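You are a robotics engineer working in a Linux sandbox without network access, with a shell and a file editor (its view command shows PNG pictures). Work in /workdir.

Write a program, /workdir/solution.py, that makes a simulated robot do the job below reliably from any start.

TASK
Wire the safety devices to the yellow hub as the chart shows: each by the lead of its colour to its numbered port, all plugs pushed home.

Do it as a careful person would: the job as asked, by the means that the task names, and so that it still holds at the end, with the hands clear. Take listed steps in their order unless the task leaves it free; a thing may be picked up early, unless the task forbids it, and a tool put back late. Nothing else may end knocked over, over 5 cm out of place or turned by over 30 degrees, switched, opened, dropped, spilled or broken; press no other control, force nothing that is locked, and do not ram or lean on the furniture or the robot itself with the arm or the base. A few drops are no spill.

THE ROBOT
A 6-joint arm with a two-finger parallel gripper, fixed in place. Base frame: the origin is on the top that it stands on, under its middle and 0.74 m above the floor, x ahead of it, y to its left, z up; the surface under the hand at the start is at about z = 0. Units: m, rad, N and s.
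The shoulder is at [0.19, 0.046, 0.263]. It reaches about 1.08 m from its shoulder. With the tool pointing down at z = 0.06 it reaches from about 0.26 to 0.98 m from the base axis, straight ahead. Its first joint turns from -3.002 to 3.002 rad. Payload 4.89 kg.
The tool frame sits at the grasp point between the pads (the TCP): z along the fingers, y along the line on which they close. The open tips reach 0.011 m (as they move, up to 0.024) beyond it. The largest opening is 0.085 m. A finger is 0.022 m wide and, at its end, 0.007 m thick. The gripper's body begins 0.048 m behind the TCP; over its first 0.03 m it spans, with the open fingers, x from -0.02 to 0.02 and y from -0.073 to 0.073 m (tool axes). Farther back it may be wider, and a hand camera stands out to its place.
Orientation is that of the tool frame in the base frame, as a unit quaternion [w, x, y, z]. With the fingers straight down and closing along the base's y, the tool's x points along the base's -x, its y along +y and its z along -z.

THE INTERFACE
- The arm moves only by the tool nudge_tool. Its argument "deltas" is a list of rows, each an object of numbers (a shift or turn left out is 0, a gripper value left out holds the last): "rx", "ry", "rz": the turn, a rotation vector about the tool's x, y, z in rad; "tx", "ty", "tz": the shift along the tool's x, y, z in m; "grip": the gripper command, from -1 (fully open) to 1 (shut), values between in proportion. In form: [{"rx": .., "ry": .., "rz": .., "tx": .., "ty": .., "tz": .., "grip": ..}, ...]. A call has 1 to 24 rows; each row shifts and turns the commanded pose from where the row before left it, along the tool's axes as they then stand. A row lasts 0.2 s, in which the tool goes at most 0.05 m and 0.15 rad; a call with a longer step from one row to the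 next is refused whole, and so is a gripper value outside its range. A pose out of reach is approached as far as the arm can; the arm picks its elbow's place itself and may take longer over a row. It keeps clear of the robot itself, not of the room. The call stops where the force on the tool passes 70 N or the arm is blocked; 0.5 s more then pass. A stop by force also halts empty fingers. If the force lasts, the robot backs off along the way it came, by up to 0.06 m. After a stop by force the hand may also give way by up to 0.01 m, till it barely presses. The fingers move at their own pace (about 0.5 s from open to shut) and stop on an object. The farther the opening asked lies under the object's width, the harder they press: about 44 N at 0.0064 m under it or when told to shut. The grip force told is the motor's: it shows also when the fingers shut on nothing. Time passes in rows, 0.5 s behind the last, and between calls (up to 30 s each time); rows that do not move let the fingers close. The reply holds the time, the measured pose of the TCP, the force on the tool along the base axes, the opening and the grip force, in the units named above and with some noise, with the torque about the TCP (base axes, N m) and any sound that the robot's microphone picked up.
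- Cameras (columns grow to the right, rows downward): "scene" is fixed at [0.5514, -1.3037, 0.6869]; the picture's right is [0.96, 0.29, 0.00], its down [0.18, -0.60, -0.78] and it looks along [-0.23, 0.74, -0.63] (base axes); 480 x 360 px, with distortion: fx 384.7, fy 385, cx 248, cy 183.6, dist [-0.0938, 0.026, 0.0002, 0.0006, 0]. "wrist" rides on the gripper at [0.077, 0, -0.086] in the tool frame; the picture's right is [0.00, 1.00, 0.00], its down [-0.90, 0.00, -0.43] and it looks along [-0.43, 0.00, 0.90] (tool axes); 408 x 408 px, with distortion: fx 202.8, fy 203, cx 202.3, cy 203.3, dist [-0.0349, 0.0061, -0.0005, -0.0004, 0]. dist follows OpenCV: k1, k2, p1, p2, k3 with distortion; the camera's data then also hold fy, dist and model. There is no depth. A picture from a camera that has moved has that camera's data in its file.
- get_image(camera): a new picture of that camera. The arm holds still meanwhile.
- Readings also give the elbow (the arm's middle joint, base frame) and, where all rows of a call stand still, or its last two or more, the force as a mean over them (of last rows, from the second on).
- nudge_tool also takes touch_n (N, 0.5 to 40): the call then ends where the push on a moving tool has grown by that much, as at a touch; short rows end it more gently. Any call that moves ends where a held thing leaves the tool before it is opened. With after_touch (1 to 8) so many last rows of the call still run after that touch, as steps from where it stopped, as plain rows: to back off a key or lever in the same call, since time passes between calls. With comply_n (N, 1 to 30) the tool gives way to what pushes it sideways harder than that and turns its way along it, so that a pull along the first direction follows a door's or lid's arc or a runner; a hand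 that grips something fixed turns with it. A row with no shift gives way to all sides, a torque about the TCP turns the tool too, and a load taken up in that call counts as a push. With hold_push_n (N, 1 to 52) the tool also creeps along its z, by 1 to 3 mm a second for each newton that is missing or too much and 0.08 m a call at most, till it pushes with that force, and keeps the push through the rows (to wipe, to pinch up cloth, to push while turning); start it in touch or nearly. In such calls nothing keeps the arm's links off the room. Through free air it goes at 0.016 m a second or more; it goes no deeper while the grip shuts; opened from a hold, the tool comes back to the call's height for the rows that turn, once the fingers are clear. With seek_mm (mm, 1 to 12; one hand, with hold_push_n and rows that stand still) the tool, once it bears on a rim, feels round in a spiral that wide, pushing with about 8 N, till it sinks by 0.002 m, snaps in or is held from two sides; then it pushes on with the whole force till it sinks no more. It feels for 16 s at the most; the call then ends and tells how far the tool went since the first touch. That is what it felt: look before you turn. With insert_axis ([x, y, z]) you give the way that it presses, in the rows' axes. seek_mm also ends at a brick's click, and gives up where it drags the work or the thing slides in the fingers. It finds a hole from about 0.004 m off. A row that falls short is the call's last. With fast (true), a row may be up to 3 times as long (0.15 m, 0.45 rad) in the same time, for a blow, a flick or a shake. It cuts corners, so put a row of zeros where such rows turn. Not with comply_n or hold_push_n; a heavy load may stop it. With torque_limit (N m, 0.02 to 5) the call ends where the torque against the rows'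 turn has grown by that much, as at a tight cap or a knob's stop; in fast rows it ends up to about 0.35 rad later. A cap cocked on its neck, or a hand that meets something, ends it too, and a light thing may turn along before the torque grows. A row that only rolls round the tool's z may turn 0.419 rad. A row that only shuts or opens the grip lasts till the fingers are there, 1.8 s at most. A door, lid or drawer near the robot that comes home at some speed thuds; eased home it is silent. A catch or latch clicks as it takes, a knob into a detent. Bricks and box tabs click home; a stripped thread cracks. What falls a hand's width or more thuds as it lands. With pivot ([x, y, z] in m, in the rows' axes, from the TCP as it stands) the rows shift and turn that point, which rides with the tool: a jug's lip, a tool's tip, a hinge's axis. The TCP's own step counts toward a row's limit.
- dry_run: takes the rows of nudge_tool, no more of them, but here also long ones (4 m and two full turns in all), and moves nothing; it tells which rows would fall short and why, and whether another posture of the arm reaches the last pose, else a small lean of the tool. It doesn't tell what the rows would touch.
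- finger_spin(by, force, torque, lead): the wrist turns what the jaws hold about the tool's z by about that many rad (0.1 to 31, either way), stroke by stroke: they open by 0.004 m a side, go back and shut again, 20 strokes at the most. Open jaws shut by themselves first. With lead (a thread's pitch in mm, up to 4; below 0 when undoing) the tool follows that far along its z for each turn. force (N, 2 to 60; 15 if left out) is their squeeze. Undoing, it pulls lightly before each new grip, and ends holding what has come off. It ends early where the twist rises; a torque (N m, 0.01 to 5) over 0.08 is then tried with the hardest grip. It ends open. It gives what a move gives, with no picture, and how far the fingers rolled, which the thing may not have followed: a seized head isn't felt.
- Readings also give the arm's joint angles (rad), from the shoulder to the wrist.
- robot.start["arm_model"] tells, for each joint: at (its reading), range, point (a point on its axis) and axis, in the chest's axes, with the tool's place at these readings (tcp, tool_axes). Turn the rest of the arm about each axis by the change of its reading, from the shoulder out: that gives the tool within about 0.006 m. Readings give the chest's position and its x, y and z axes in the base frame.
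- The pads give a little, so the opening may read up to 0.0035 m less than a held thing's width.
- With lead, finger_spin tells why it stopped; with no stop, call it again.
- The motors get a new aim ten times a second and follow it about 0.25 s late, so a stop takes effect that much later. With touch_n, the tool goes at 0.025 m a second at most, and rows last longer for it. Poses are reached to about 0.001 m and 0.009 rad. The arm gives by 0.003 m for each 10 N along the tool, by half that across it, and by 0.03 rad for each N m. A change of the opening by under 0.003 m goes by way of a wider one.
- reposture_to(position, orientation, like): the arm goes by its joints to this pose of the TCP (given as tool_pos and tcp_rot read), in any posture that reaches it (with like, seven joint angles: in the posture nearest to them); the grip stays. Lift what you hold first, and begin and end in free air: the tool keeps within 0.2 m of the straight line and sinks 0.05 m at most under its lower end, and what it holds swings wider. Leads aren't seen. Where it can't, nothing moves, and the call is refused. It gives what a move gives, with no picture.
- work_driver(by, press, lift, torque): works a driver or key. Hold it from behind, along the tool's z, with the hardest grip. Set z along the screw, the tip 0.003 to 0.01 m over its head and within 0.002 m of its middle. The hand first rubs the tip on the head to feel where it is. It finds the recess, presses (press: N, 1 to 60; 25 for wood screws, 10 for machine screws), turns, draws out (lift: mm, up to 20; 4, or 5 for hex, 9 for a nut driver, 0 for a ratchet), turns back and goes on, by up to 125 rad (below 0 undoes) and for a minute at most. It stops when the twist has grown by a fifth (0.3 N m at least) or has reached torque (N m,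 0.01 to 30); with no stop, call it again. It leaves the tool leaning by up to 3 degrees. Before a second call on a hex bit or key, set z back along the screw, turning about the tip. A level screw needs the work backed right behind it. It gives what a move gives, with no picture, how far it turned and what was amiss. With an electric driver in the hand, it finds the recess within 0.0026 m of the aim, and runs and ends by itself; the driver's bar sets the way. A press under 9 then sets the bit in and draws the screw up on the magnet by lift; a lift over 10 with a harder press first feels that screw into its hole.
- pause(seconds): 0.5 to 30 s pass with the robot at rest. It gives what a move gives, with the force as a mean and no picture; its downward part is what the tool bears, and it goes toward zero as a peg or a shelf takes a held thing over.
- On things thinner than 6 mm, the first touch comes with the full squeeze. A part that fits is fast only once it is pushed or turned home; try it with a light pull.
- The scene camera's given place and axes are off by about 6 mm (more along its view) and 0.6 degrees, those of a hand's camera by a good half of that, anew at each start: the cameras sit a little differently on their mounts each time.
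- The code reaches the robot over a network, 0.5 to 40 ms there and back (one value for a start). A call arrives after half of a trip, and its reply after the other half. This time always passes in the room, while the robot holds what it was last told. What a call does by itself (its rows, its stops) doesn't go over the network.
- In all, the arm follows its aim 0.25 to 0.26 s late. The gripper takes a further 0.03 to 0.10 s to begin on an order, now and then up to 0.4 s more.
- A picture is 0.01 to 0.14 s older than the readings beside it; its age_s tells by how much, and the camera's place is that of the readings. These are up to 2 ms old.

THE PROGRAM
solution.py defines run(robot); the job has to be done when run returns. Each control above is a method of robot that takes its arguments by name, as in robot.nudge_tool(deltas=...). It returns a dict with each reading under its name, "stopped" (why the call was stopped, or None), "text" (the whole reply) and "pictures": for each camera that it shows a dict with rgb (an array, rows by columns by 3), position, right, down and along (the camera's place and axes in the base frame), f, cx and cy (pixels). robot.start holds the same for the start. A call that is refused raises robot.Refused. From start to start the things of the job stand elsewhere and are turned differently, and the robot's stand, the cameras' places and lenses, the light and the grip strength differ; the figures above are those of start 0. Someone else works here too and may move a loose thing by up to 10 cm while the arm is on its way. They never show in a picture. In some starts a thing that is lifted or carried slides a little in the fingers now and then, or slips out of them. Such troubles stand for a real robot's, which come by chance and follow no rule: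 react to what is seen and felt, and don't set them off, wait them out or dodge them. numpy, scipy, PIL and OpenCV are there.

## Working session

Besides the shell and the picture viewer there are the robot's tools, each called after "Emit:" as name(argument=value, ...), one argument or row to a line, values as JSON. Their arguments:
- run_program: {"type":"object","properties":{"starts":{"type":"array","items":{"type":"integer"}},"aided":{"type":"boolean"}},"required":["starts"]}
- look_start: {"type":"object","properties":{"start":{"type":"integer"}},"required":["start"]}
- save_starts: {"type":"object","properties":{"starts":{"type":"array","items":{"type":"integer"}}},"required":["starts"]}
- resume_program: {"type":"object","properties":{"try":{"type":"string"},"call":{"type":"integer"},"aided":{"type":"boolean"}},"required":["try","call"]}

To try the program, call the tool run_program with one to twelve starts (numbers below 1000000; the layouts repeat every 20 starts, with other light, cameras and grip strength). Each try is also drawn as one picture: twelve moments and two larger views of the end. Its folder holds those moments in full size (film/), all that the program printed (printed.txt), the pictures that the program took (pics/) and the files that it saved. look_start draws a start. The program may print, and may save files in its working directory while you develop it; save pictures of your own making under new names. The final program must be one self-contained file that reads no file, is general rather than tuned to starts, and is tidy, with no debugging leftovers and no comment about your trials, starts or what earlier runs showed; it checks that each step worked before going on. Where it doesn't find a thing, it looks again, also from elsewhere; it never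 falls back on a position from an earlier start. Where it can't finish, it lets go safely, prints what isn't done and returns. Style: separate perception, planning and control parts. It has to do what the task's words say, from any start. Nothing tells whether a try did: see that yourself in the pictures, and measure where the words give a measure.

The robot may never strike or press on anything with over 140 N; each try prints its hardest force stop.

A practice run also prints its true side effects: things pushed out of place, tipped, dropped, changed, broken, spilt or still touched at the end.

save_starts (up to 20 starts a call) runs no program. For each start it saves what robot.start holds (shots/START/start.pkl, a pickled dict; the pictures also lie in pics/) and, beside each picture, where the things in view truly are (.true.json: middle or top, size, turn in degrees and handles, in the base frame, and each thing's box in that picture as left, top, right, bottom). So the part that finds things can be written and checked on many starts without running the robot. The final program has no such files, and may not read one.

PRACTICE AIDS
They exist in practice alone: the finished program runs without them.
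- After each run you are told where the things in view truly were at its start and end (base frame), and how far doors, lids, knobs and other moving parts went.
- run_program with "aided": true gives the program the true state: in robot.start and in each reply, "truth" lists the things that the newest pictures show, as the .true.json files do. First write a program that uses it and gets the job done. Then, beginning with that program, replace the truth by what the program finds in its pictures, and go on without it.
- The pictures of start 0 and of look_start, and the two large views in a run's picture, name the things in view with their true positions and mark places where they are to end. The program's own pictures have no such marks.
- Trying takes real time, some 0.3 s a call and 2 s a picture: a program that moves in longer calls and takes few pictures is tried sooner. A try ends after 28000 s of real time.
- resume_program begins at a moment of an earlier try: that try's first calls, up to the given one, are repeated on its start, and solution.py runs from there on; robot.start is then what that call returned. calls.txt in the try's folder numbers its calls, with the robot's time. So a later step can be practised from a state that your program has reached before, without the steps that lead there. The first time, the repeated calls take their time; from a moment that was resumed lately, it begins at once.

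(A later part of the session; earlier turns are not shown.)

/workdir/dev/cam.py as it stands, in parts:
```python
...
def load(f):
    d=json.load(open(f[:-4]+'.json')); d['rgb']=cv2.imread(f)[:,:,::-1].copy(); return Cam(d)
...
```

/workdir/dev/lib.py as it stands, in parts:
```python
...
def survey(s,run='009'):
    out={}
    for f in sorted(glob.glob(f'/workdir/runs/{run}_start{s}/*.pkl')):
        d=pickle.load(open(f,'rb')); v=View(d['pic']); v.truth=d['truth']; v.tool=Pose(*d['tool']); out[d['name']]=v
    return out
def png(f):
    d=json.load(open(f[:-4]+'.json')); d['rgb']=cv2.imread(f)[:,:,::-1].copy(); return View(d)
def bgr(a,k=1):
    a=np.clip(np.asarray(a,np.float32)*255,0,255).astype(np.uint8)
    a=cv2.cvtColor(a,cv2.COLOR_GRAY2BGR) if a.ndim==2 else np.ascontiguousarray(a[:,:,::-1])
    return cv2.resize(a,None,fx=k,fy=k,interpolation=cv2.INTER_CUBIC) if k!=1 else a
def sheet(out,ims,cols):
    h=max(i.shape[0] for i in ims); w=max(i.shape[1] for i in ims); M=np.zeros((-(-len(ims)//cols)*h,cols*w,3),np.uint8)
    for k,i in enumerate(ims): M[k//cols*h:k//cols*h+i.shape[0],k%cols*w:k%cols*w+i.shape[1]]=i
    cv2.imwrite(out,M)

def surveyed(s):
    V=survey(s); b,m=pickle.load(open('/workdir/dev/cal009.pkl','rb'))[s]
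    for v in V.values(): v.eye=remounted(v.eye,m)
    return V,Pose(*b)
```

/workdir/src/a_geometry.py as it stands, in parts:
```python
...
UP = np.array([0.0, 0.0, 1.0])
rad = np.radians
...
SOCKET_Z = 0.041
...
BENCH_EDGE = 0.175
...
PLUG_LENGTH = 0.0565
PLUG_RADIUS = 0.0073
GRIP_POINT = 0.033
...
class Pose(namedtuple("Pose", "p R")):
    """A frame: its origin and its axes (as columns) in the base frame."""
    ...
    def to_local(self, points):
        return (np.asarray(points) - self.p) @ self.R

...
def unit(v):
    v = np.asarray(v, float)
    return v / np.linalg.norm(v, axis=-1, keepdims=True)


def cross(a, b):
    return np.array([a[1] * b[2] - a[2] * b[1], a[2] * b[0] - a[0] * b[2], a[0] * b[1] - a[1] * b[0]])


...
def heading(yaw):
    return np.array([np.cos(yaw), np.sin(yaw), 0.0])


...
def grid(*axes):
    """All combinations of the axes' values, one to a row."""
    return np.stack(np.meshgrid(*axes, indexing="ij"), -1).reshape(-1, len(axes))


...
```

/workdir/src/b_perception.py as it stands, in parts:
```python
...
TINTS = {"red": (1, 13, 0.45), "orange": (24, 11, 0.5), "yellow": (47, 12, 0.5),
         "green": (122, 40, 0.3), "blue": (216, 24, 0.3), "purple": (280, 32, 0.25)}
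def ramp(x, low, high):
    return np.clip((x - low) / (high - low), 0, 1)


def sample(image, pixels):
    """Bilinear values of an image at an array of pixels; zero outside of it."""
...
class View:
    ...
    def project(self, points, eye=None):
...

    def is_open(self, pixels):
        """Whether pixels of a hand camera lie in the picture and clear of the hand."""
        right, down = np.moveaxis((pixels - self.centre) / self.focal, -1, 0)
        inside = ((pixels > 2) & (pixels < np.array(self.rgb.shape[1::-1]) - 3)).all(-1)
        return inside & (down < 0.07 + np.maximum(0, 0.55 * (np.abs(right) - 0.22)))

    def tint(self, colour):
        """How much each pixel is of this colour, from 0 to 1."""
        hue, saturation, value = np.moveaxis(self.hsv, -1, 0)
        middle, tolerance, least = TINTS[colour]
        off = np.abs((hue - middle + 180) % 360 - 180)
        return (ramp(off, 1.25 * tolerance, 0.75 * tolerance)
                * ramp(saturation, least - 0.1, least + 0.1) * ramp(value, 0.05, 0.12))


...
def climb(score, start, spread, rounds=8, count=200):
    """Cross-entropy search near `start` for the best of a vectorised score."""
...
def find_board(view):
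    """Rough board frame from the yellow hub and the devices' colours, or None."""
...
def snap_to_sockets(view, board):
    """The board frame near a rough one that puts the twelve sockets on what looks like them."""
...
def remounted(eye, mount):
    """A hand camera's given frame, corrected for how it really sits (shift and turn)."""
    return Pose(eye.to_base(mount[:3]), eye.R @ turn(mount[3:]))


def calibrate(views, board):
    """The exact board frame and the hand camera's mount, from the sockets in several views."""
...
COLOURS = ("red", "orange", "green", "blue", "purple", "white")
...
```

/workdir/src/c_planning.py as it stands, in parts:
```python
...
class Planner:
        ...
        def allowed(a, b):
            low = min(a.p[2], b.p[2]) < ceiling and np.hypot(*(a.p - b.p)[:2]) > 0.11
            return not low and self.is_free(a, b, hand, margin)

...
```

```bash
cd /workdir; cat >> src/b_perception.py <<'E'

# ---- Plugs ---------------------------------------------------------------------------


class Plug(namedtuple("Plug", "middle axis quality")):
    """A plug: the point where it is gripped, the direction of its tip, and how well it was seen."""

    @property
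    def tip(self):
        return self.middle + GRIP_POINT * self.axis

    @property
    def numbers(self):
        return np.r_[self.middle, np.arctan2(self.axis[1], self.axis[0]), -np.arcsin(self.axis[2])]


def plug_axes(numbers):
    yaw, slope = numbers[..., 3], numbers[..., 4]
    return np.stack([np.cos(yaw) * np.cos(slope), np.sin(yaw) * np.cos(slope), -np.sin(slope)], -1)


def plug_probes():
    """Points on and around a plug as a camera sees it. A row holds the distance from the tip, the
    offset across, the offset towards the camera, and the offset to the rim that makes the outline;
    for edges, then the direction (along, across) out of the part."""
    def skin(stations, radius, angles=(0,)):
        return [[s, radius * np.sin(a), radius * np.cos(a), 0, 0, 0] for s in stations for a in angles]

    def sides(stations, radius):
        return [[s, side * radius, 0, 0, 0, side] for s in stations for side in (-1, 1)]

    def arc(station, radius, angles, way, outline=0):
        return [[station, radius * np.sin(a), (1 - abs(outline)) * radius * np.cos(a),
                 outline * radius * np.cos(a), way, 0] for a in angles]

    groups = {
        "body": skin((25.5, 30, 34, 38, 42), 7.4, (-0.65, 0, 0.65)),
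        "tail": skin((49, 53), 4) + skin((59, 63), 2.4),
        "ring": skin((15, 19), 7.2, (-0.6, 0, 0.6)),
        "pin": skin((3, 7), 4.2, (-0.4, 0.4)),
        "flank": sides((27, 33, 39), 10.8) + sides((53, 58), 7.5),
        "body edge": sides((25, 29.5, 34, 38.5, 43), 7.4),
        "tail edge": sides((51,), 4.2) + sides((54.5,), 3.7) + arc(44.5, 7.4, (-1.05, 1.05), 1, -1),
        "ring edge": sides((14.5, 20), 7.2),
        "seam": arc(22.5, 7.3, (-0.7, -0.25, 0.25, 0.7), -1),
        "pin edge": sides((2.5, 6), 4.25) + arc(0, 4.25, (-0.4, 0.4), -1, 1) + arc(12, 7.2, (-0.3, 0.3), 1),
    }
    table = np.vstack(list(groups.values())) * [0.001, 0.001, 0.001, 0.001, 1, 1]
    return table, np.repeat(list(groups), [len(rows) for rows in groups.values()])


PROBES, PROBE_GROUPS = plug_probes()


class PlugSight:
    """Scores plug poses of one colour against one view."""

    def __init__(self, view, colour):
        self.view, self.colour = view, colour
        self.tint = view.tint(colour)
        shade = np.log(view.rgb + 0.1)
        self.layers = np.dstack([shade, self.tint])
        self.blurred = cv2.GaussianBlur(self.layers, (0, 0), 1.0)

    def pixels(self, numbers, slack):
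        """The probes' pixels: edges just inside, and once more just outside."""
        axis, sight = plug_axes(numbers), numbers[:, :3] - self.view.eye.p
        across = unit(np.cross(axis, sight) + 1e-9)
        towards = np.cross(axis, across)
        facing = np.sum(unit(sight) * axis, 1, keepdims=True)
        frame = np.stack([-axis, across, towards, towards * np.sign(facing)], 1)
        points = (numbers[:, :3] + GRIP_POINT * axis)[:, None] + PROBES[:, :4] @ frame
        step = slack * np.linalg.norm(sight, axis=1)[:, None, None] / self.view.focal[0]
        stretch = 1 / np.sqrt(np.maximum(1 - facing ** 2, 0.15))
        outward = step * (PROBES[:, 4:] @ np.stack([-axis * stretch, across], 1))
        edge = PROBES[:, 4:].any(1)
        return self.view.project(points - outward), self.view.project((points + outward)[:, edge]), edge

    def score(self, numbers, rough=False):
        inner, outer, edge = self.pixels(numbers, 2.2 if rough else 1.1)
        layers = self.blurred if rough else self.layers
        inside, outside = sample(layers, inner), sample(layers, outer)
        tint, light = inside[..., 3], inside[..., :3].mean(2)
        change = inside[:, edge] - outside
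        contrast = np.linalg.norm(change[..., :3], axis=2)
        contrast = contrast / (contrast + 0.35)
        darker = -change[..., :3].mean(2)
        darker = darker / (np.abs(darker) + 0.25)

        def mean(values, group):
            groups = PROBE_GROUPS if values.shape[1] == len(PROBES) else PROBE_GROUPS[edge]
            return values[:, groups == group].mean(1)

        body = PROBE_GROUPS == "body"
        rough_skin = np.abs(np.diff(light[:, body].reshape(-1, 5, 3), axis=1)).mean((1, 2))
        pin = ramp(mean(light, "ring") - mean(light, "pin"), 0, 0.6) * (1 - mean(tint, "pin"))
        shape = (0.9 * mean(contrast, "body edge") + 0.5 * mean(contrast, "tail edge")
                 + 0.25 * mean(contrast, "ring edge") + 0.5 * mean(contrast, "seam")
                 + 0.7 * mean(darker, "pin edge") + 0.5 * pin - 3 * np.minimum(rough_skin, 0.2))
        if self.colour == "white":
            hue = 0.35 * mean(tint, "tail") + 0.35 * ramp(mean(light, "body") - mean(light, "flank"), -0.1, 0.2)
        else:
            hue = (0.35 * mean(tint, "tail") - 0.5 * mean(tint, "flank") - 0.35 * mean(tint, "ring")
                   + 0.6 * mean(change[..., 3], "seam"))
        return (0.6 + shape + hue) * (0.25 + 0.75 * mean(tint, "body")) / 3

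    def sees(self, point):
        return self.view.is_open(self.view.project(point))

    def seeds(self, width, allowed):
        """Pixels that may be a plug's body or pin, each with its distance from the tip."""
        def blob(image, size):
            return cv2.GaussianBlur(image, (0, 0), 0.3 * size) - cv2.GaussianBlur(image, (0, 0), size)

        light = self.layers[..., :3].mean(2)
        near_tint = ramp(cv2.GaussianBlur(self.tint, (0, 0), 1.5 * width), 0, 0.1)
        maps = [(GRIP_POINT, blob(self.tint, width) * (self.tint > 0.5), 0.15),
                (0.006, blob(-light, 0.6 * width) * near_tint, 0.15)]
        if self.colour == "white":
            maps.append((GRIP_POINT, blob(light, width) * self.tint, 0.05))
        for station, image, least in maps:
            peaks = (image == cv2.dilate(image, np.ones((7, 7)))) & (image > least)
            pixels = np.argwhere(peaks)[:, ::-1].astype(float)
            pixels = pixels[self.view.is_open(pixels)] if len(pixels) else pixels
            pixels = [pixel for pixel in pixels if allowed(pixel)]
            for pixel in sorted(pixels, key=lambda p: -image[int(p[1]), int(p[0])])[:25]:
                yield pixel, station


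def ground_under(board, points):
    """Height of the bench, the plate or the hub under each point."""
    u, v, _ = np.moveaxis(board.to_local(points), -1, 0)
    on_plate = (u > -0.177) & (u < 0.045) & (np.abs(v) < 0.2)
    on_hub = (u > -0.015) & (u < 0.033) & (np.abs(v) < 0.122)
    on_devices = (u > -0.175) & (u < -0.084) & (np.abs(v) < 0.19)
    return board.p[2] + np.where(on_hub | on_devices, SOCKET_Z, 0.008 * on_plate)


def joint_score(sights, board, numbers, rough=False):
    """Mean score over the views, less a penalty for sinking into what the plug lies on."""
    axis = plug_axes(numbers)
    spine = numbers[:, None, :3] + np.array([0.03, 0.018, -0.011])[:, None] * axis[:, None]
    radii = np.array([0.004, 0.007, 0.007]) * np.cos(numbers[:, 4:5])
    sunk = np.clip(ground_under(board, spine) + radii - spine[..., 2] - 0.001, 0, 0.006).max(1)
    return np.mean([sight.score(numbers, rough) for sight in sights], 0) - 30 * sunk


def refine_plug(sights, board, numbers, spread=1.0):
    sights = [sight for sight in sights if sight.sees(numbers[:3])]
    if not sights:
        return Plug(numbers[:3], plug_axes(numbers), 0.0)
    steps = np.array([0.002, 0.002, 0.003, 0.1, 0.12])
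    numbers, _ = climb(lambda n: joint_score(sights, board, n, True), numbers, spread * steps, 4, 120)
    numbers, quality = climb(lambda n: joint_score(sights, board, n), numbers, 0.5 * steps, 7, 120)
    return Plug(numbers[:3], plug_axes(numbers), quality * (1 if len(sights) > 1 else 0.9))


def find_plugs(views, board, colour, least=0.55):
    """The plugs of this colour that lie in view, best seen first."""
    sights = [PlugSight(view, colour) for view in views]
    shapes = grid([0.006, 0.013, 0.022, 0.032, 0.044, 0.056], rad(np.arange(0, 360, 15)), [0.0, 0.45, 0.9])
    shapes = shapes[shapes[:, 0] + 0.02 > 0.03 * np.sin(shapes[:, 2])]
    guesses = []
    for sight in sights[:2]:
        view = sight.view

        def on_bench(pixel):
            u, v, _ = board.to_local(view.at_height(pixel, board.p[2] + 0.01))
            return -0.45 < u < BENCH_EDGE + 0.03 and abs(v) < 0.66

        width = 2 * PLUG_RADIUS * view.focal[0] / (1.1 * (view.eye.p[2] - board.p[2]))
        for pixel, station in sight.seeds(width, on_bench):
            numbers = np.c_[view.at_height(pixel, board.p[2] + shapes[:, :1]), shapes[:, 1:]]
            numbers[:, :3] -= (GRIP_POINT - station) * plug_axes(numbers)
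            seeing = [other for other in sights if other is sight or other.sees(numbers[0, :3])]
            scores = joint_score(seeing, board, numbers, True)
            guesses += [(scores[i], numbers[i]) for i in np.argsort(-scores)[:2]]
    tried, plugs = [], []
    for score, numbers in sorted(guesses, key=lambda guess: -guess[0]):
        tip = numbers[:3] + GRIP_POINT * plug_axes(numbers)
        if score < 0.5 * least or len(tried) >= 12:
            break
        if all(np.linalg.norm(tip - other) > 0.008 for other in tried):
            tried.append(tip)
            plugs.append(refine_plug(sights, board, numbers))
    found = []
    for plug in sorted(plugs, key=lambda plug: -plug.quality):
        pixel = views[0].project(plug.middle)
        if plug.quality > least and all(np.linalg.norm(plug.middle - other.middle) > 0.012
                                        and np.linalg.norm(views[0].project(other.middle) - pixel) > 6
                                        for other in found):
            found.append(plug)
    return found

E
python3 - <<'E'
s=open('/workdir/src/b_perception.py').read()
s=s.replace('''    def is_open(self''','''    def at_height(self, pixel, z):
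        """Where the ray through a pixel meets the height (or a column of heights) z."""
        matrix = np.array([[self.focal[0], 0, self.centre[0]], [0, self.focal[1], self.centre[1]], [0, 0, 1]])
        ray = self.eye.R @ np.r_[cv2.undistortPoints(np.array([[pixel]], float), matrix, self.distortion).ravel(), 1]
        return self.eye.p + ray * (z - self.eye.p[2]) / min(ray[2], -1e-3)

    def is_open(self''')
s=s.replace('''        middle, tolerance, least = TINTS[colour]
''','''        if colour == "white":
            dim = np.percentile(value[:len(value) // 2], 20)
            return ramp(saturation, 0.38, 0.26) * ramp(value, min(1.25 * dim, 0.45), min(1.6 * dim, 0.6))
        middle, tolerance, least = TINTS[colour]
''')
s=s.replace('''* ramp(value, 0.05, 0.12))''','''* ramp(value, 0.05, 0.12))''')
s=s.replace('''    return np.clip((x - low) / (high - low), 0, 1)''','''    return np.clip((x - float(low)) / float(high - low), 0, 1)''')
open('/workdir/src/b_perception.py','w').write(s)
E
cat >> dev/lib.py <<'E'
def true_plugs(truth,colour):
    out=[]
    for t in truth or []:
        if t['name']==colour+' plug':
            out.append((np.array(t['centre']),rad(t['yaw']-90),t['tilt']))
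    return out
def draw(im,view,plug,k=1,col=(0,255,255)):
    a,b=view.project(plug.tip)*k+(k-1)/2,view.project(plug.tip-PLUG_LENGTH*plug.axis)*k+(k-1)/2
    cv2.line(im,tuple(np.round(a).astype(int)),tuple(np.round(b).astype(int)),col,1); cv2.circle(im,tuple(np.round(a).astype(int)),2,(255,0,255),-1)
    cv2.putText(im,'%.2f'%plug.quality,tuple(np.round(b).astype(int)),0,0.4,col,1)
E
cat > tmp/t.py <<'E'
exec(open('/workdir/dev/lib.py').read())
E=[]
for s in range(12):
    V,b=surveyed(s); line=''; t=time.time()
    for c in COLOURS:
        vs=[V[k] for k in (('far','far2') if c in('red','blue','white') else ('near','near2'))]
        T={tuple(x[0]):x for v in vs for x in true_plugs(v.truth,c)}.values()
        line+=f' {c[:2]}[{len(T)}]'
        for p in find_plugs(vs,b,c,0.4):
            e=[(p.tip-0.027*p.axis-x[0],(p.numbers[3]-x[1]+np.pi)%(2*np.pi)-np.pi,x) for x in T]; e=[x for x in e if np.linalg.norm(x[0])<0.008]
            line+=' %.2f%s'%(p.quality,'' if e else '?')
            if e: E.append(np.r_[e[0][0]@p.axis*1000,e[0][0]@cross(UP,p.axis)*1000,e[0][0][2]*1000,np.degrees([e[0][1],p.numbers[4]])])
    print(s,line,round(time.time()-t,1))
E=np.array(E); print(len(E),np.median(E,0),np.percentile(abs(E-np.median(E,0)),[68,95,100],axis=0))
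E
python3 tmp/t.py
```

```text
0  re[2] 1.28 1.27 0.93? 0.88? or[2] 1.29 1.28 0.84? 0.77? 0.65? 0.63? gr[2] 1.10 1.08 0.44? bl[2] 1.27 1.25 0.42? pu[0] 1.18? 1.17? wh[2] 1.13 0.96? 0.91? 0.90? 0.86? 0.82? 0.79? 9.8
1  re[2] 1.28 1.26 0.88? 0.85? or[2] 1.22 1.20 0.83? 0.78? 0.67? gr[2] 1.11 1.09 0.45? bl[2] 1.21 1.20 pu[0] 1.19? 1.16? wh[2] 1.28 1.28 0.86? 0.86? 0.83? 9.9
2  re[2] 1.29 1.28 0.93? 0.86? 0.63? or[2] 1.28 1.27 0.88? 0.87? gr[2] 1.06? 1.06 1.06? 1.05? bl[2] 1.12 pu[0] 1.18? 1.18? wh[2] 1.30 1.30 0.90? 0.90? 0.88? 0.85? 0.84? 0.82? 0.77? 10.2
3  re[2] 1.28 1.28 0.88? 0.87? or[2] 1.25 1.25 0.82? 0.82? 0.70? gr[2] 1.06? 1.04? 0.56? bl[2] 1.26? 1.26 pu[0] 1.22? 1.21? wh[2] 1.31 1.30 0.92? 0.91? 0.90? 0.87? 0.85? 9.3
4  re[2] 1.18 1.18 0.84? 0.79? 0.79? 0.65? or[2] 1.13 1.09 0.84? gr[2] 1.13 1.13 0.50? bl[2] 1.14 1.06 0.60? 0.52? 0.48? 0.43? pu[0] 1.11? 1.11? wh[2] 0.94? 0.90? 0.90? 0.89? 0.89? 9.2
5  re[2] 1.28 1.27 0.89? 0.87? 0.86? or[2] 1.29 1.28 0.82? 0.66? gr[2] 1.23 1.22 bl[2] 1.22 1.22 0.71? pu[0] 1.11? 1.09? 0.43? 0.43? 0.41? wh[2] 1.14 0.94? 0.94? 0.88? 0.86? 10.3
6  re[2] 1.24 1.23 0.89? 0.88? 0.84? 0.75? or[2] 1.23 1.23 0.86? 0.72? 0.69? 0.60? gr[2] 1.11 1.08 0.49? 0.42? bl[2] 1.25 1.24 0.53? pu[0] 1.20? 1.18? 0.62? 0.60? 0.52? 0.52? 0.47? wh[2] 1.23 1.09 0.97? 0.90? 0.90? 9.3
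7  re[2] 1.26? 1.25? 0.89? 0.83? or[2] 1.25 1.24 0.87? 0.83? 0.79? 0.66? gr[2] 1.18 1.18 bl[2] 1.20? 1.18 pu[0] 1.21? 1.20? 0.65? 0.59? 0.57? 0.52? wh[2] 1.29 1.28 0.94? 0.91? 0.91? 0.89? 8.2
8  re[2] 1.29 1.28 0.90? 0.75? or[2] 1.29 1.26 0.87? gr[2] 1.24 1.23 0.47? bl[2] 1.27 1.15 0.51? 0.48? pu[0] 1.21? 1.02? wh[2] 1.28 1.17 0.92? 0.90? 0.88? 0.87? 0.86? 0.84? 9.3
9  re[2] 1.26 1.25 0.88? 0.87? 0.82? or[2] 1.20 1.20 0.83? 0.75? 0.69? gr[2] 1.21 1.20 0.48? bl[2] 1.26 1.25 pu[0] 1.07? 1.03? wh[2] 1.25 1.25 0.92? 0.90? 0.89? 0.88? 0.88? 0.87? 8.1
10  re[2] 1.25 1.23 0.89? 0.89? 0.86? 0.75? or[2] 1.23 1.23 0.90? 0.69? 0.66? 0.66? gr[2] 1.09? 1.08 1.05? 0.53? bl[2] 1.09 0.44? pu[0] 1.15? 1.11? wh[2] 1.27 1.27 0.94? 0.88? 0.86? 0.85? 8.2
11  re[2] 1.16 1.16 0.85? 0.80? 0.59? or[2] 1.19 1.17 0.79? 0.73? 0.43? gr[2] 1.01? 0.98? 0.56? bl[2] 1.02? 0.60? 0.50? pu[0] 1.13? 1.11? 0.42? wh[2] 1.17 1.17 0.95? 0.95? 0.89? 0.84? 8.6
102 [ 0.8288 -0.347   1.1406  0.6856 -1.2482] [[  1.7189   1.7695   1.6674   1.3002   3.5301]
 [  2.8304   3.5145   3.9532   3.6217   6.1728]
 [  5.9877   5.0816   5.8774 177.6461  11.1926]]
```

```bash
cd /workdir; cat > tmp/t.py <<'E'
exec(open('/workdir/dev/lib.py').read())
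out={}
for s in range(12):
    V=survey(s); b=snap_to_sockets(V['over'],find_board(V['over']))
    b2,m,q=calibrate([V[k] for k in('over','cal1','cal2','cal3','chart','far','near')],b); out[s]=(tuple(b2),m); print(s,b2.p,np.degrees(b2.yaw).round(2),m[:3]*1000,np.degrees(m[3:]),q)
pickle.dump(out,open('/workdir/dev/cal009.pkl','wb'))
ims=[]
for s,c in ((0,'white'),(4,'white'),(2,'green'),(7,'red'),(11,'blue')):
    V,b=surveyed(s); vs=[V[k] for k in (('far','far2') if c in('red','blue','white') else ('near','near2'))]
    P=find_plugs(vs,b,c,0.6)
    for v in vs:
        im=bgr(v.rgb[:280],2)
        for p in P: draw(im,v,p,2)
        for x in true_plugs(v.truth,c): cv2.circle(im,tuple((v.project(x[0])*2+.5).round().astype(int)),3,(0,255,0),1)
        ims.append(im)
sheet('tmp/a.png',ims[:6],2)
E
python3 tmp/t.py
```

```text
0 [ 0.2904 -0.5082 -0.0001] -0.06 [-0.1321 -1.4299  3.3699] [ 0.0937 -0.0244  0.1418] 0.6666666666666666
1 [ 0.2935 -0.5107  0.0001] -0.04 [ 2.4006  1.3835 -3.0077] [-0.1593  0.0394  0.25  ] 0.6666666666666666
2 [ 0.2433 -0.5109 -0.0002] -0.05 [-1.2976 -0.8649 -1.3683] [ 0.0899 -0.0342 -0.0401] 0.6666666666666666
3 [ 0.5653 -0.1532 -0.0002] 45.01 [ 1.4378 -0.0455 -1.2859] [-0.1025 -0.0073  0.087 ] 0.6666666666666666
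4 [ 0.292  -0.5086 -0.0005] 0.05 [-1.1567 -1.5206 -3.7059] [-0.0981  0.599  -0.4905] 0.6666666666666666
5 [ 0.5658 -0.1529 -0.0003] 45.09 [-1.6496 -0.1416  4.1874] [-0.0185 -0.1959  0.1433] 0.6666666666666666
6 [ 0.5684 -0.1529 -0.0006] 45.03 [ 2.5663 -2.9201 -9.0634] [-0.352   0.0194  0.045 ] 0.6666666666666666
7 [ 0.5677 -0.1561  0.    ] 45.03 [ 2.0959 -2.2758 -0.8648] [ 0.2692  0.1583 -0.1166] 0.6666666666666666
8 [ 0.2933 -0.5101  0.0001] -0.03 [ 2.3714 -1.6018 -0.4771] [-0.0476  0.1431 -0.1676] 0.6666666666666666
9 [ 0.5687 -0.1553 -0.    ] 44.98 [-0.1455 -0.5679 -0.4079] [ 0.1083 -0.2599  0.2157] 0.6666666666666666
10 [ 0.2893 -0.5099 -0.    ] 0.04 [-2.357   1.3227  3.552 ] [ 0.011   0.2507 -0.0036] 0.6428571428571429
11 [ 0.5686 -0.1551 -0.    ] 45.02 [-2.8289  3.2031 -1.8672] [ 0.0898 -0.1536 -0.3577] 0.6666666666666666
```

View /workdir/tmp/a.png

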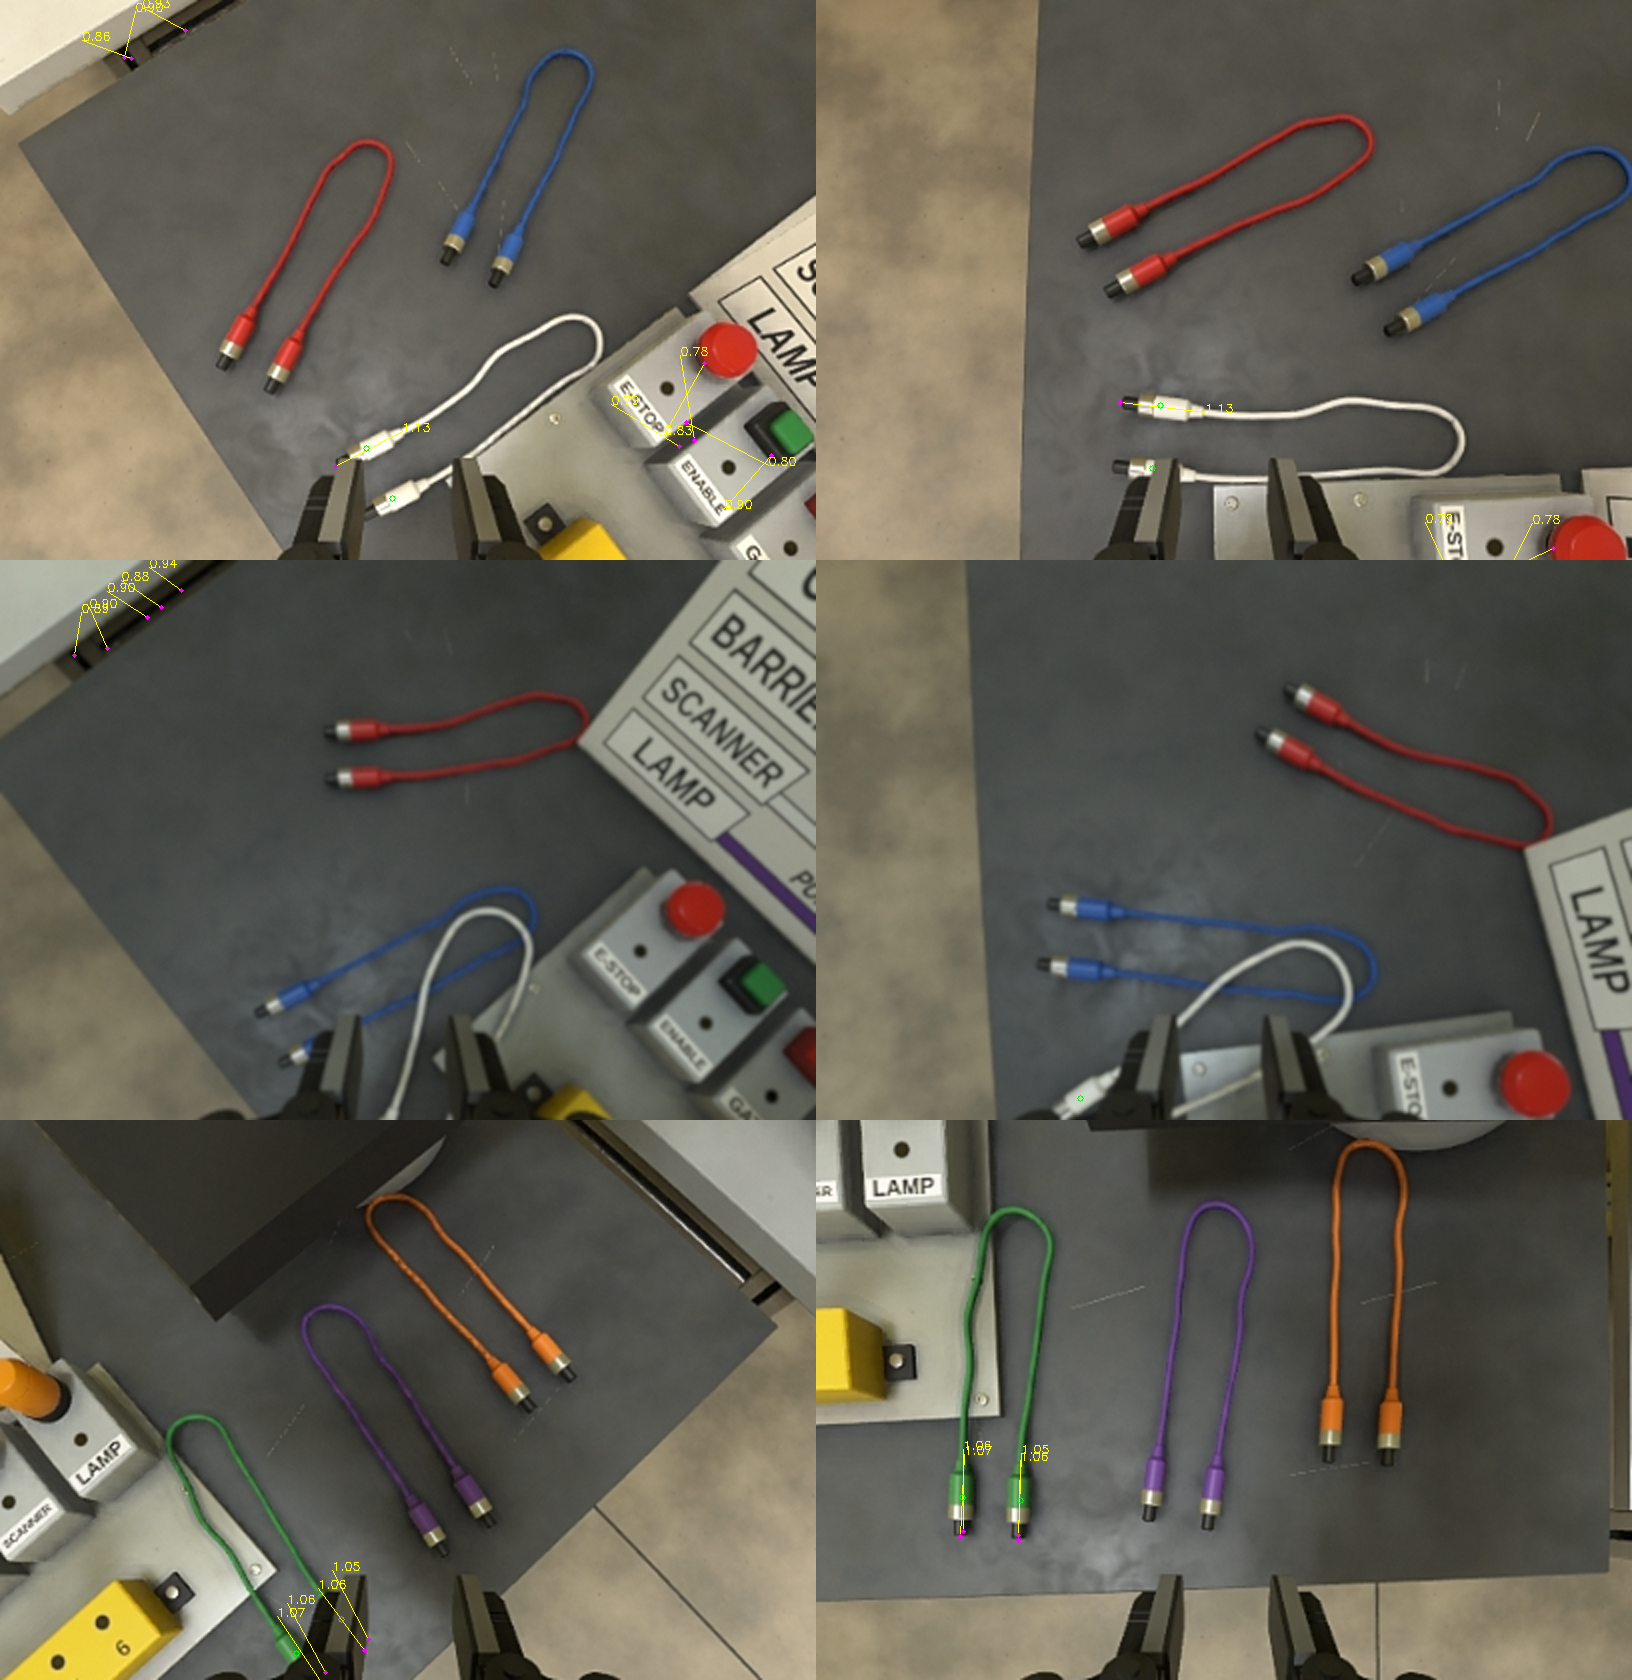

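```bash
cd /workdir; python3 - <<'E'
s=open('/workdir/src/b_perception.py').read()
a=s.index('    def sides(stations'); b=s.index('    def arc(')
s=s[:a]+'''    def sides(stations, radius, which=(-1, 1)):
        return [[s, side * radius, 0, 0, 0, side] for s in stations for side in which]

'''+s[b:]
a=s.index('    groups = {'); b=s.index('    table = np.vstack')
s=s[:a]+'''    groups = {
        "body": skin((25.5, 30, 34, 38, 42), 7.4, (-0.65, 0, 0.65)),
        "tail": skin((49, 53), 4) + skin((59, 63), 2.4),
        "ring": skin((15, 19), 7.2, (-0.6, 0, 0.6)),
        "pin": skin((3, 7), 4.2, (-0.4, 0.4)),
        "flank": [row[:5] + [0] for row in sides((27, 33, 39), 10.8) + sides((53, 58), 7.5)],
        "ring edge": sides((14.5, 20), 7.2),
        "seam": arc(22.5, 7.3, (-0.7, -0.25, 0.25, 0.7), -1),
        "pin edge": sides((2.5, 6), 4.25) + arc(0, 4.25, (-0.4, 0.4), -1, 1),
        "pin root": arc(12, 7.2, (-0.3, 0.3), 1),
    }
    for name, side in (("left", -1), ("right", 1)):
        groups[name + " edge"] = sides((25, 29.5, 34, 38.5, 43), 7.4, [side])
        groups[name + " tail"] = (sides((51,), 4.2, [side]) + sides((54.5,), 3.7, [side])
                                  + arc(44.5, 7.4, [1.05 * side], 1, -1))
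'''+s[b:]
a=s.index('        body = PROBE_GROUPS == "body"'); b=s.index('    def sees(')
s=s[:a]+'''        skin = light[:, PROBE_GROUPS == "body"].reshape(-1, 5, 3)
        cues = [(2.0, mean(tint, "body")), (0.6, mean(tint, "tail")),
                (0.8, ramp(np.abs(np.diff(skin, axis=1)).mean((1, 2)), 0.25, 0.02)),
                (0.8, ramp(mean(light, "ring") - mean(light, "pin"), 0, 0.6) * (1 - mean(tint, "pin"))),
                (0.6, mean(darker, "pin edge")), (0.5, mean(darker, "pin root"))]
        cues += [(weight, mean(contrast, group)) for weight, group in (
            (0.8, "left edge"), (0.8, "right edge"), (0.45, "left tail"), (0.45, "right tail"),
            (0.4, "ring edge"), (0.7, "seam"))]
        if self.colour != "white":
            cues += [(1.2, 1 - mean(tint, "flank")), (0.6, 1 - mean(tint, "ring")),
                     (0.7, mean(change[..., 3], "seam"))]
        weights, values = map(np.array, zip(*cues))
        return np.exp(weights @ np.log(np.maximum(values, 0) + 0.06) / weights.sum())

'''+s[b:]
s=s.replace("- 30 * sunk","- 25 * sunk").replace("least=0.55","least=0.5")
s=s.replace('''                                        and np.linalg.norm(views[0].project(other.middle) - pixel) > 6
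''','''                                        and all(np.linalg.norm(np.subtract(*view.project([other.middle, plug.middle]))) > 5 for view in views)
''').replace("        pixel = views[0].project(plug.middle)\n","")
open('/workdir/src/b_perception.py','w').write(s)
E
cat > dev/t_plugs.py <<'E'
exec(open('/workdir/dev/lib.py').read())
E=[]
for s in range(0,12,int(sys.argv[1])):
    V,b=surveyed(s); line=''; t=time.time()
    for c in COLOURS:
        vs=[V[k] for k in (('far','over','far2') if c in('red','blue','white') else ('near2','over','near'))]
        T={tuple(x[0]):x for v in vs for x in true_plugs(v.truth,c)}.values()
        line+=f' {c[:2]}[{len(T)}]'
        for p in find_plugs(vs,b,c,0.35):
            e=[(p.tip-0.027*p.axis-x[0],(p.numbers[3]-x[1]+np.pi)%(2*np.pi)-np.pi,x) for x in T]; e=[x for x in e if np.linalg.norm(x[0])<0.008]
            line+=' %.2f%s'%(p.quality,'' if e else '?')
            if e and sum(v.is_open(v.project(p.middle)) for v in vs)==3: E.append(np.r_[e[0][0]@p.axis*1000,e[0][0]@cross(UP,p.axis)*1000,e[0][0][2]*1000,np.degrees([e[0][1],p.numbers[4]])])
    print(s,line,round(time.time()-t,1))
E=np.array(E); print(len(E),np.median(E,0),np.percentile(abs(E-np.median(E,0)),[68,95,100],axis=0))
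import re
P='/workdir/runs/008_start0/pics/%03d_wrist.png'; b,m=pickle.load(open('/workdir/dev/cal009.pkl','rb'))[0]; b=Pose(*b)
for ns,c in (((61,65),'white'),((107,94),'white'),((42,),'white'),((107,),'green'),((94,81),'green')):
    vs=[png(P%n) for n in ns]
    for v in vs: v.eye=remounted(v.eye,m)
    print(ns,c,[(p.tip-0.027*p.axis,np.degrees(p.numbers[3:]).round(),round(p.quality,2)) for p in find_plugs(vs,b,c,0.35)])
E
python3 dev/t_plugs.py 1
```

```text
0  re[2] 0.90 0.90 0.64? 0.63? 0.63? 0.63? or[2] 0.92 0.92 0.81? 0.69? 0.61? 0.58? 0.51? gr[2] 0.86 0.86 0.69? bl[2] 0.89 0.88 0.64? 0.45? 0.43? 0.43? pu[0] 0.85? 0.85? 0.54? 0.51? 0.51? 0.49? 0.45? wh[2] 0.80 0.67? 0.64? 0.63? 0.61? 0.59? 9.4
1  re[2] 0.91 0.91 0.65? 0.59? 0.59? 0.59? 0.58? or[2] 0.90 0.90 0.77? gr[2] 0.87 0.85 0.70? bl[2] 0.87 0.87 0.60? 0.58? 0.45? pu[0] 0.84? 0.81? 0.54? 0.48? 0.46? 0.45? wh[2] 0.91 0.91 0.59? 0.58? 0.57? 11.1
2  re[2] 0.91 0.91 0.63? 0.61? 0.59? 0.59? 0.56? or[2] 0.92 0.92 0.79? 0.66? 0.52? 0.52? gr[2] 0.86 0.85 0.69? bl[2] 0.87 0.78 0.51? 0.51? pu[0] 0.86? 0.85? 0.58? 0.53? 0.51? 0.51? wh[2] 0.91 0.90 0.68? 0.66? 0.60? 0.56? 0.54? 11.2
3  re[2] 0.90 0.90 0.64? 0.62? 0.60? 0.57? or[2] 0.91 0.91 0.67? 0.66? 0.61? 0.61? gr[2] 0.76 0.75 0.68? bl[2] 0.89 0.89 0.46? pu[0] 0.86? 0.86? 0.59? 0.56? 0.53? 0.52? wh[2] 0.93 0.92 0.63? 0.62? 0.61? 0.54? 9.4
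4  re[2] 0.86 0.86 0.64? 0.62? 0.59? 0.58? or[2] 0.82 0.80 0.70? gr[2] 0.83 0.83 0.69? bl[2] 0.85 0.83 0.58? 0.58? 0.57? 0.56? pu[0] 0.83? 0.82? 0.52? 0.49? 0.47? 0.46? wh[2] 0.67? 0.61? 0.61? 0.61? 0.60? 0.59? 9.2
5  re[2] 0.91 0.91 0.62? 0.62? 0.57? or[2] 0.92 0.91 0.80? 0.66? gr[2] 0.87 0.87 0.71? bl[2] 0.89 0.89 0.61? 0.57? 0.56? 0.53? pu[0] 0.87? 0.86? 0.60? 0.54? wh[2] 0.91 0.91 0.62? 0.61? 0.59? 0.58? 11.1
6  re[2] 0.89 0.89 0.65? 0.60? 0.60? 0.56? or[2] 0.91 0.91 0.58? 0.51? 0.51? 0.50? gr[2] 0.85 0.77 0.68? bl[2] 0.90 0.89 0.65? 0.62? 0.60? pu[0] 0.87? 0.86? 0.64? 0.52? 0.51? 0.49? 0.48? wh[2] 0.88 0.88 0.70? 0.66? 0.61? 0.59? 11.1
7  re[2] 0.90 0.89? 0.64? 0.64? 0.63? 0.62? 0.58? or[2] 0.91 0.90 0.72? 0.57? 0.51? 0.50? gr[2] 0.85 0.85 0.67? bl[2] 0.87 0.86 0.65? 0.63? 0.43? pu[0] 0.88? 0.88? 0.64? 0.58? 0.54? 0.52? 0.51? wh[2] 0.92 0.91 0.66? 0.65? 0.60? 0.58? 10.8
8  re[2] 0.91 0.90 0.64? 0.61? 0.60? 0.59? 0.58? or[2] 0.92 0.91 0.62? 0.60? 0.56? gr[2] 0.87 0.87 0.69? bl[2] 0.89 0.88 0.57? 0.57? 0.55? 0.53? 0.52? pu[0] 0.86? 0.84? 0.60? 0.59? 0.50? 0.49? wh[2] 0.92 0.91 0.69? 0.68? 0.64? 0.63? 0.62? 0.58? 11.9
9  re[2] 0.90 0.89 0.66? 0.60? 0.59? or[2] 0.91 0.90 0.77? gr[2] 0.87 0.85 0.67? bl[2] 0.89 0.88 0.63? 0.62? pu[0] 0.80? 0.79? 0.56? 0.50? 0.47? wh[2] 0.90 0.89 0.64? 0.63? 0.60? 0.60? 0.60? 0.59? 11.5
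10  re[2] 0.89 0.89 0.66? 0.65? 0.65? 0.59? 0.59? or[2] 0.90 0.90 0.70? gr[2] 0.77? 0.76 0.68? bl[2] 0.61? 0.47? 0.45? 0.44? pu[0] 0.83? 0.82? 0.54? 0.52? 0.50? wh[2] 0.90 0.89 0.64? 0.60? 0.60? 0.59? 10.7
11  re[2] 0.85 0.84 0.62? 0.60? 0.59? 0.58? or[2] 0.88 0.87 0.70? 0.61? 0.48? 0.46? gr[2] 0.78 0.75 0.67? 0.49? bl[2] 0.60? 0.59? 0.57? 0.54? 0.51? 0.47? 0.47? pu[0] 0.85? 0.83? 0.52? 0.47? 0.46? 0.45? wh[2] 0.82 0.82 0.70? 0.68? 0.62? 12.5
43 [ 0.6371 -1.0055  0.0207  0.4623  1.1342] [[1.5722 1.6232 0.7399 1.2667 3.6332]
 [2.2346 3.0729 2.2894 2.7312 6.4273]
 [3.0664 3.2986 3.7448 5.3527 7.1899]]
(61, 65) white [(array([ 0.2387, -0.5321,  0.0267]), array([-17.,  30.]), np.float64(0.82)), (array([ 0.0876, -0.4816,  0.0511]), array([53., -8.]), np.float64(0.69)), (array([ 0.1032, -0.5906,  0.0381]), array([-89.,  54.]), np.float64(0.68)), (array([ 0.0692, -0.3727,  0.012 ]), array([-34., -22.]), np.float64(0.68)), (array([ 0.0841, -0.6914,  0.0521]), array([46., 39.]), np.float64(0.61)), (array([ 0.1486, -0.4564,  0.0685]), array([-91.,  58.]), np.float64(0.61))]
(107, 94) white [(array([ 0.2385, -0.5325,  0.0245]), array([-16.,  32.]), np.float64(0.84)), (array([ 0.2024, -0.6486,  0.0458]), array([105., -25.]), np.float64(0.66)), (array([ 0.1949, -0.6118,  0.0505]), array([-88.,  10.]), np.float64(0.65)), (array([ 0.2064, -0.5497,  0.0399]), array([-90.,   7.]), np.float64(0.64)), (array([ 0.2089, -0.5851,  0.0484]), array([128.,  -6.]), np.float64(0.61)), (array([ 0.2116, -0.6048,  0.0551]), array([-77.,  11.]), np.float64(0.61)), (array([ 0.1931, -0.5468,  0.0471]), array([-80.,   0.]), np.float64(0.6))]
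(42,) white [(array([ 0.2408, -0.567 ,  0.0243]), array([-36.,  36.]), np.float64(0.78)), (array([ 0.2093, -0.5958,  0.0571]), array([105.,  17.]), np.float64(0.65)), (array([ 0.2051, -0.6543,  0.049 ]), array([ 98., -23.]), np.float64(0.65)), (array([ 0.2134, -0.4131,  0.0616]), array([80., 18.]), np.float64(0.63)), (array([ 0.208 , -0.3515,  0.0284]), array([-85.,  -1.]), np.float64(0.6)), (array([ 0.2716, -0.5196,  0.0506]), array([-29.,   8.]), np.float64(0.5))]
(107,) green [(array([ 0.2446, -0.4179,  0.0178]), array([24., 11.]), np.float64(0.81)), (array([ 0.2242, -0.4338,  0.0741]), array([-162.,  -28.]), np.float64(0.51)), (array([ 0.229 , -0.4314,  0.0347]), array([-144.,   10.]), np.float64(0.51))]
(94, 81) green [(array([ 0.2919, -0.3536,  0.0161]), array([28., 11.]), np.float64(0.82)), (array([ 0.136 , -0.617 ,  0.0528]), array([-112.,    7.]), np.float64(0.71)), (array([ 0.1023, -0.4782,  0.0752]), array([46., 55.]), np.float64(0.6)), (array([ 0.0912, -0.4312,  0.0313]), array([-30., -20.]), np.float64(0.59)), (array([ 0.0632, -0.4918,  0.031 ]), array([-46.,  37.]), np.float64(0.57)), (array([ 0.0018, -0.497 ,  0.0669]), array([-14.,  24.]), np.float64(0.56)), (array([ 0.1591, -0.4955,  0.0545]), array([-32.,  -8.]), np.float64(0.54))]
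```

```bash
cd /workdir; cat > tmp/t.py <<'E'
exec(open('/workdir/dev/lib.py').read())
ims=[]
for s in (0,1,6,8):
    V,b=surveyed(s)
    for c in ('red','blue','orange','green'):
        vs=[V[k] for k in (('far','far2') if c in('red','blue','white') else ('near2','near'))]
        S=[PlugSight(v,c) for v in vs]
        for x in true_plugs(vs[0].truth,c)[:1]:
            d=heading(x[1]); n0=np.r_[x[0]-0.006*d,x[1],0]
            p=refine_plug(S,b,n0,0.5); n=p.numbers
            n2,q2=climb(lambda n: joint_score(S,b,n),n,[.001,.001,.001,.03,.05],20,300)
            print(s,c,(n-n0)*[1000,1000,1000,57,57],round(p.quality,3),(n2-n0)*[1000,1000,1000,57,57],round(q2,3))
            if c in('red','orange'):
              for si in S:
                i,o,e=si.pixels(n0[None],0.0); cx,cy=si.view.project(n0[:3]).round().astype(int); im=bgr(np.pad(si.view.rgb,((30,30),(30,30),(0,0)))[cy+5:cy+55,cx+5:cx+55],8)
                for q in o[0]: cv2.circle(im,tuple(((q-[cx-25,cy-25])*8+3.5).round().astype(int)),1,(0,255,255),-1)
                ims.append(im)
sheet('tmp/a.png',ims,4)
E
python3 tmp/t.py
```

```text
0 red [-1.4142  2.9148  2.9698  1.1557 -1.8965] 0.9 [-0.9204  2.3029  1.7336  2.0815 -2.8491] 0.9
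0 blue [-1.1429  1.3677 -0.4847  2.4269 -2.7457] 0.884 [-1.1959  1.2834 -0.4898  2.4194 -2.3435] 0.884
0 orange [-0.9797  1.8631  1.6165 -0.0016 -0.9204] 0.919 [-0.9392  1.9475  1.2281 -0.2641 -1.0215] 0.92
0 green [-1.2305  0.0794 -0.0899  2.1588 -4.2256] 0.778 [-1.1533  0.2199  0.0972  2.2648 -5.6207] 0.861
1 red [ 1.2854 -1.3716 -0.188   1.7161 -0.7527] 0.91 [ 1.5885 -0.9558  0.4573  1.9386 -1.0139] 0.911
1 blue [ 2.6677 -1.1375  0.6412  5.5079 -8.1504] 0.87 [ 2.6955 -1.0179  0.7774  5.6848 -8.6941] 0.87
1 orange [ 1.8639 -0.6432  0.3874 -0.9183 -0.6927] 0.903 [ 1.9676 -0.6563  0.4645 -0.9948 -1.056 ] 0.903
1 green [ 2.5131 -1.688  -1.0429  4.5052 -3.1589] 0.791 [ 3.2892  0.7411  3.1625  5.504  -6.14  ] 0.625
6 red [ 2.4468  1.3519 -0.1171  4.0564 -5.1097] 0.891 [ 2.7634  1.1536 -0.5801  4.2108 -5.3637] 0.891
6 blue [ 2.4547  1.4322 -0.7139  3.2249 -4.5144] 0.9 [ 2.4662  1.4236 -0.7766  3.2706 -4.4893] 0.9
6 orange [ 0.8221  0.8827 -0.4198  0.1095  2.2766] 0.912 [ 0.8986  0.967  -0.3967 -0.4036  1.7121] 0.913
6 green [ 1.6115  1.9849 -0.5499  2.3363 -5.5001] 0.772 [ 1.858   1.58   -0.9475  2.0147 -3.0976] 0.681
8 red [ 2.6491 -0.191   1.232   4.6739 -5.3369] 0.903 [ 2.8013  0.1818  1.7121  4.075  -4.768 ] 0.903
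8 blue [ 1.7221 -0.1471  0.2241 -2.2056  3.1412] 0.881 [ 1.6656 -0.1531  0.3876 -2.063   3.5319] 0.881
8 orange [ 2.2206 -0.8054  2.2738 -0.1891  0.3911] 0.916 [ 2.1773 -0.6504  1.9467 -0.2522  0.2661] 0.916
8 green [ 2.7794 -0.4509  1.5991  1.7444 -5.617 ] 0.866 [ 2.8678 -0.2808  2.0086  1.5134 -4.9936] 0.866
```

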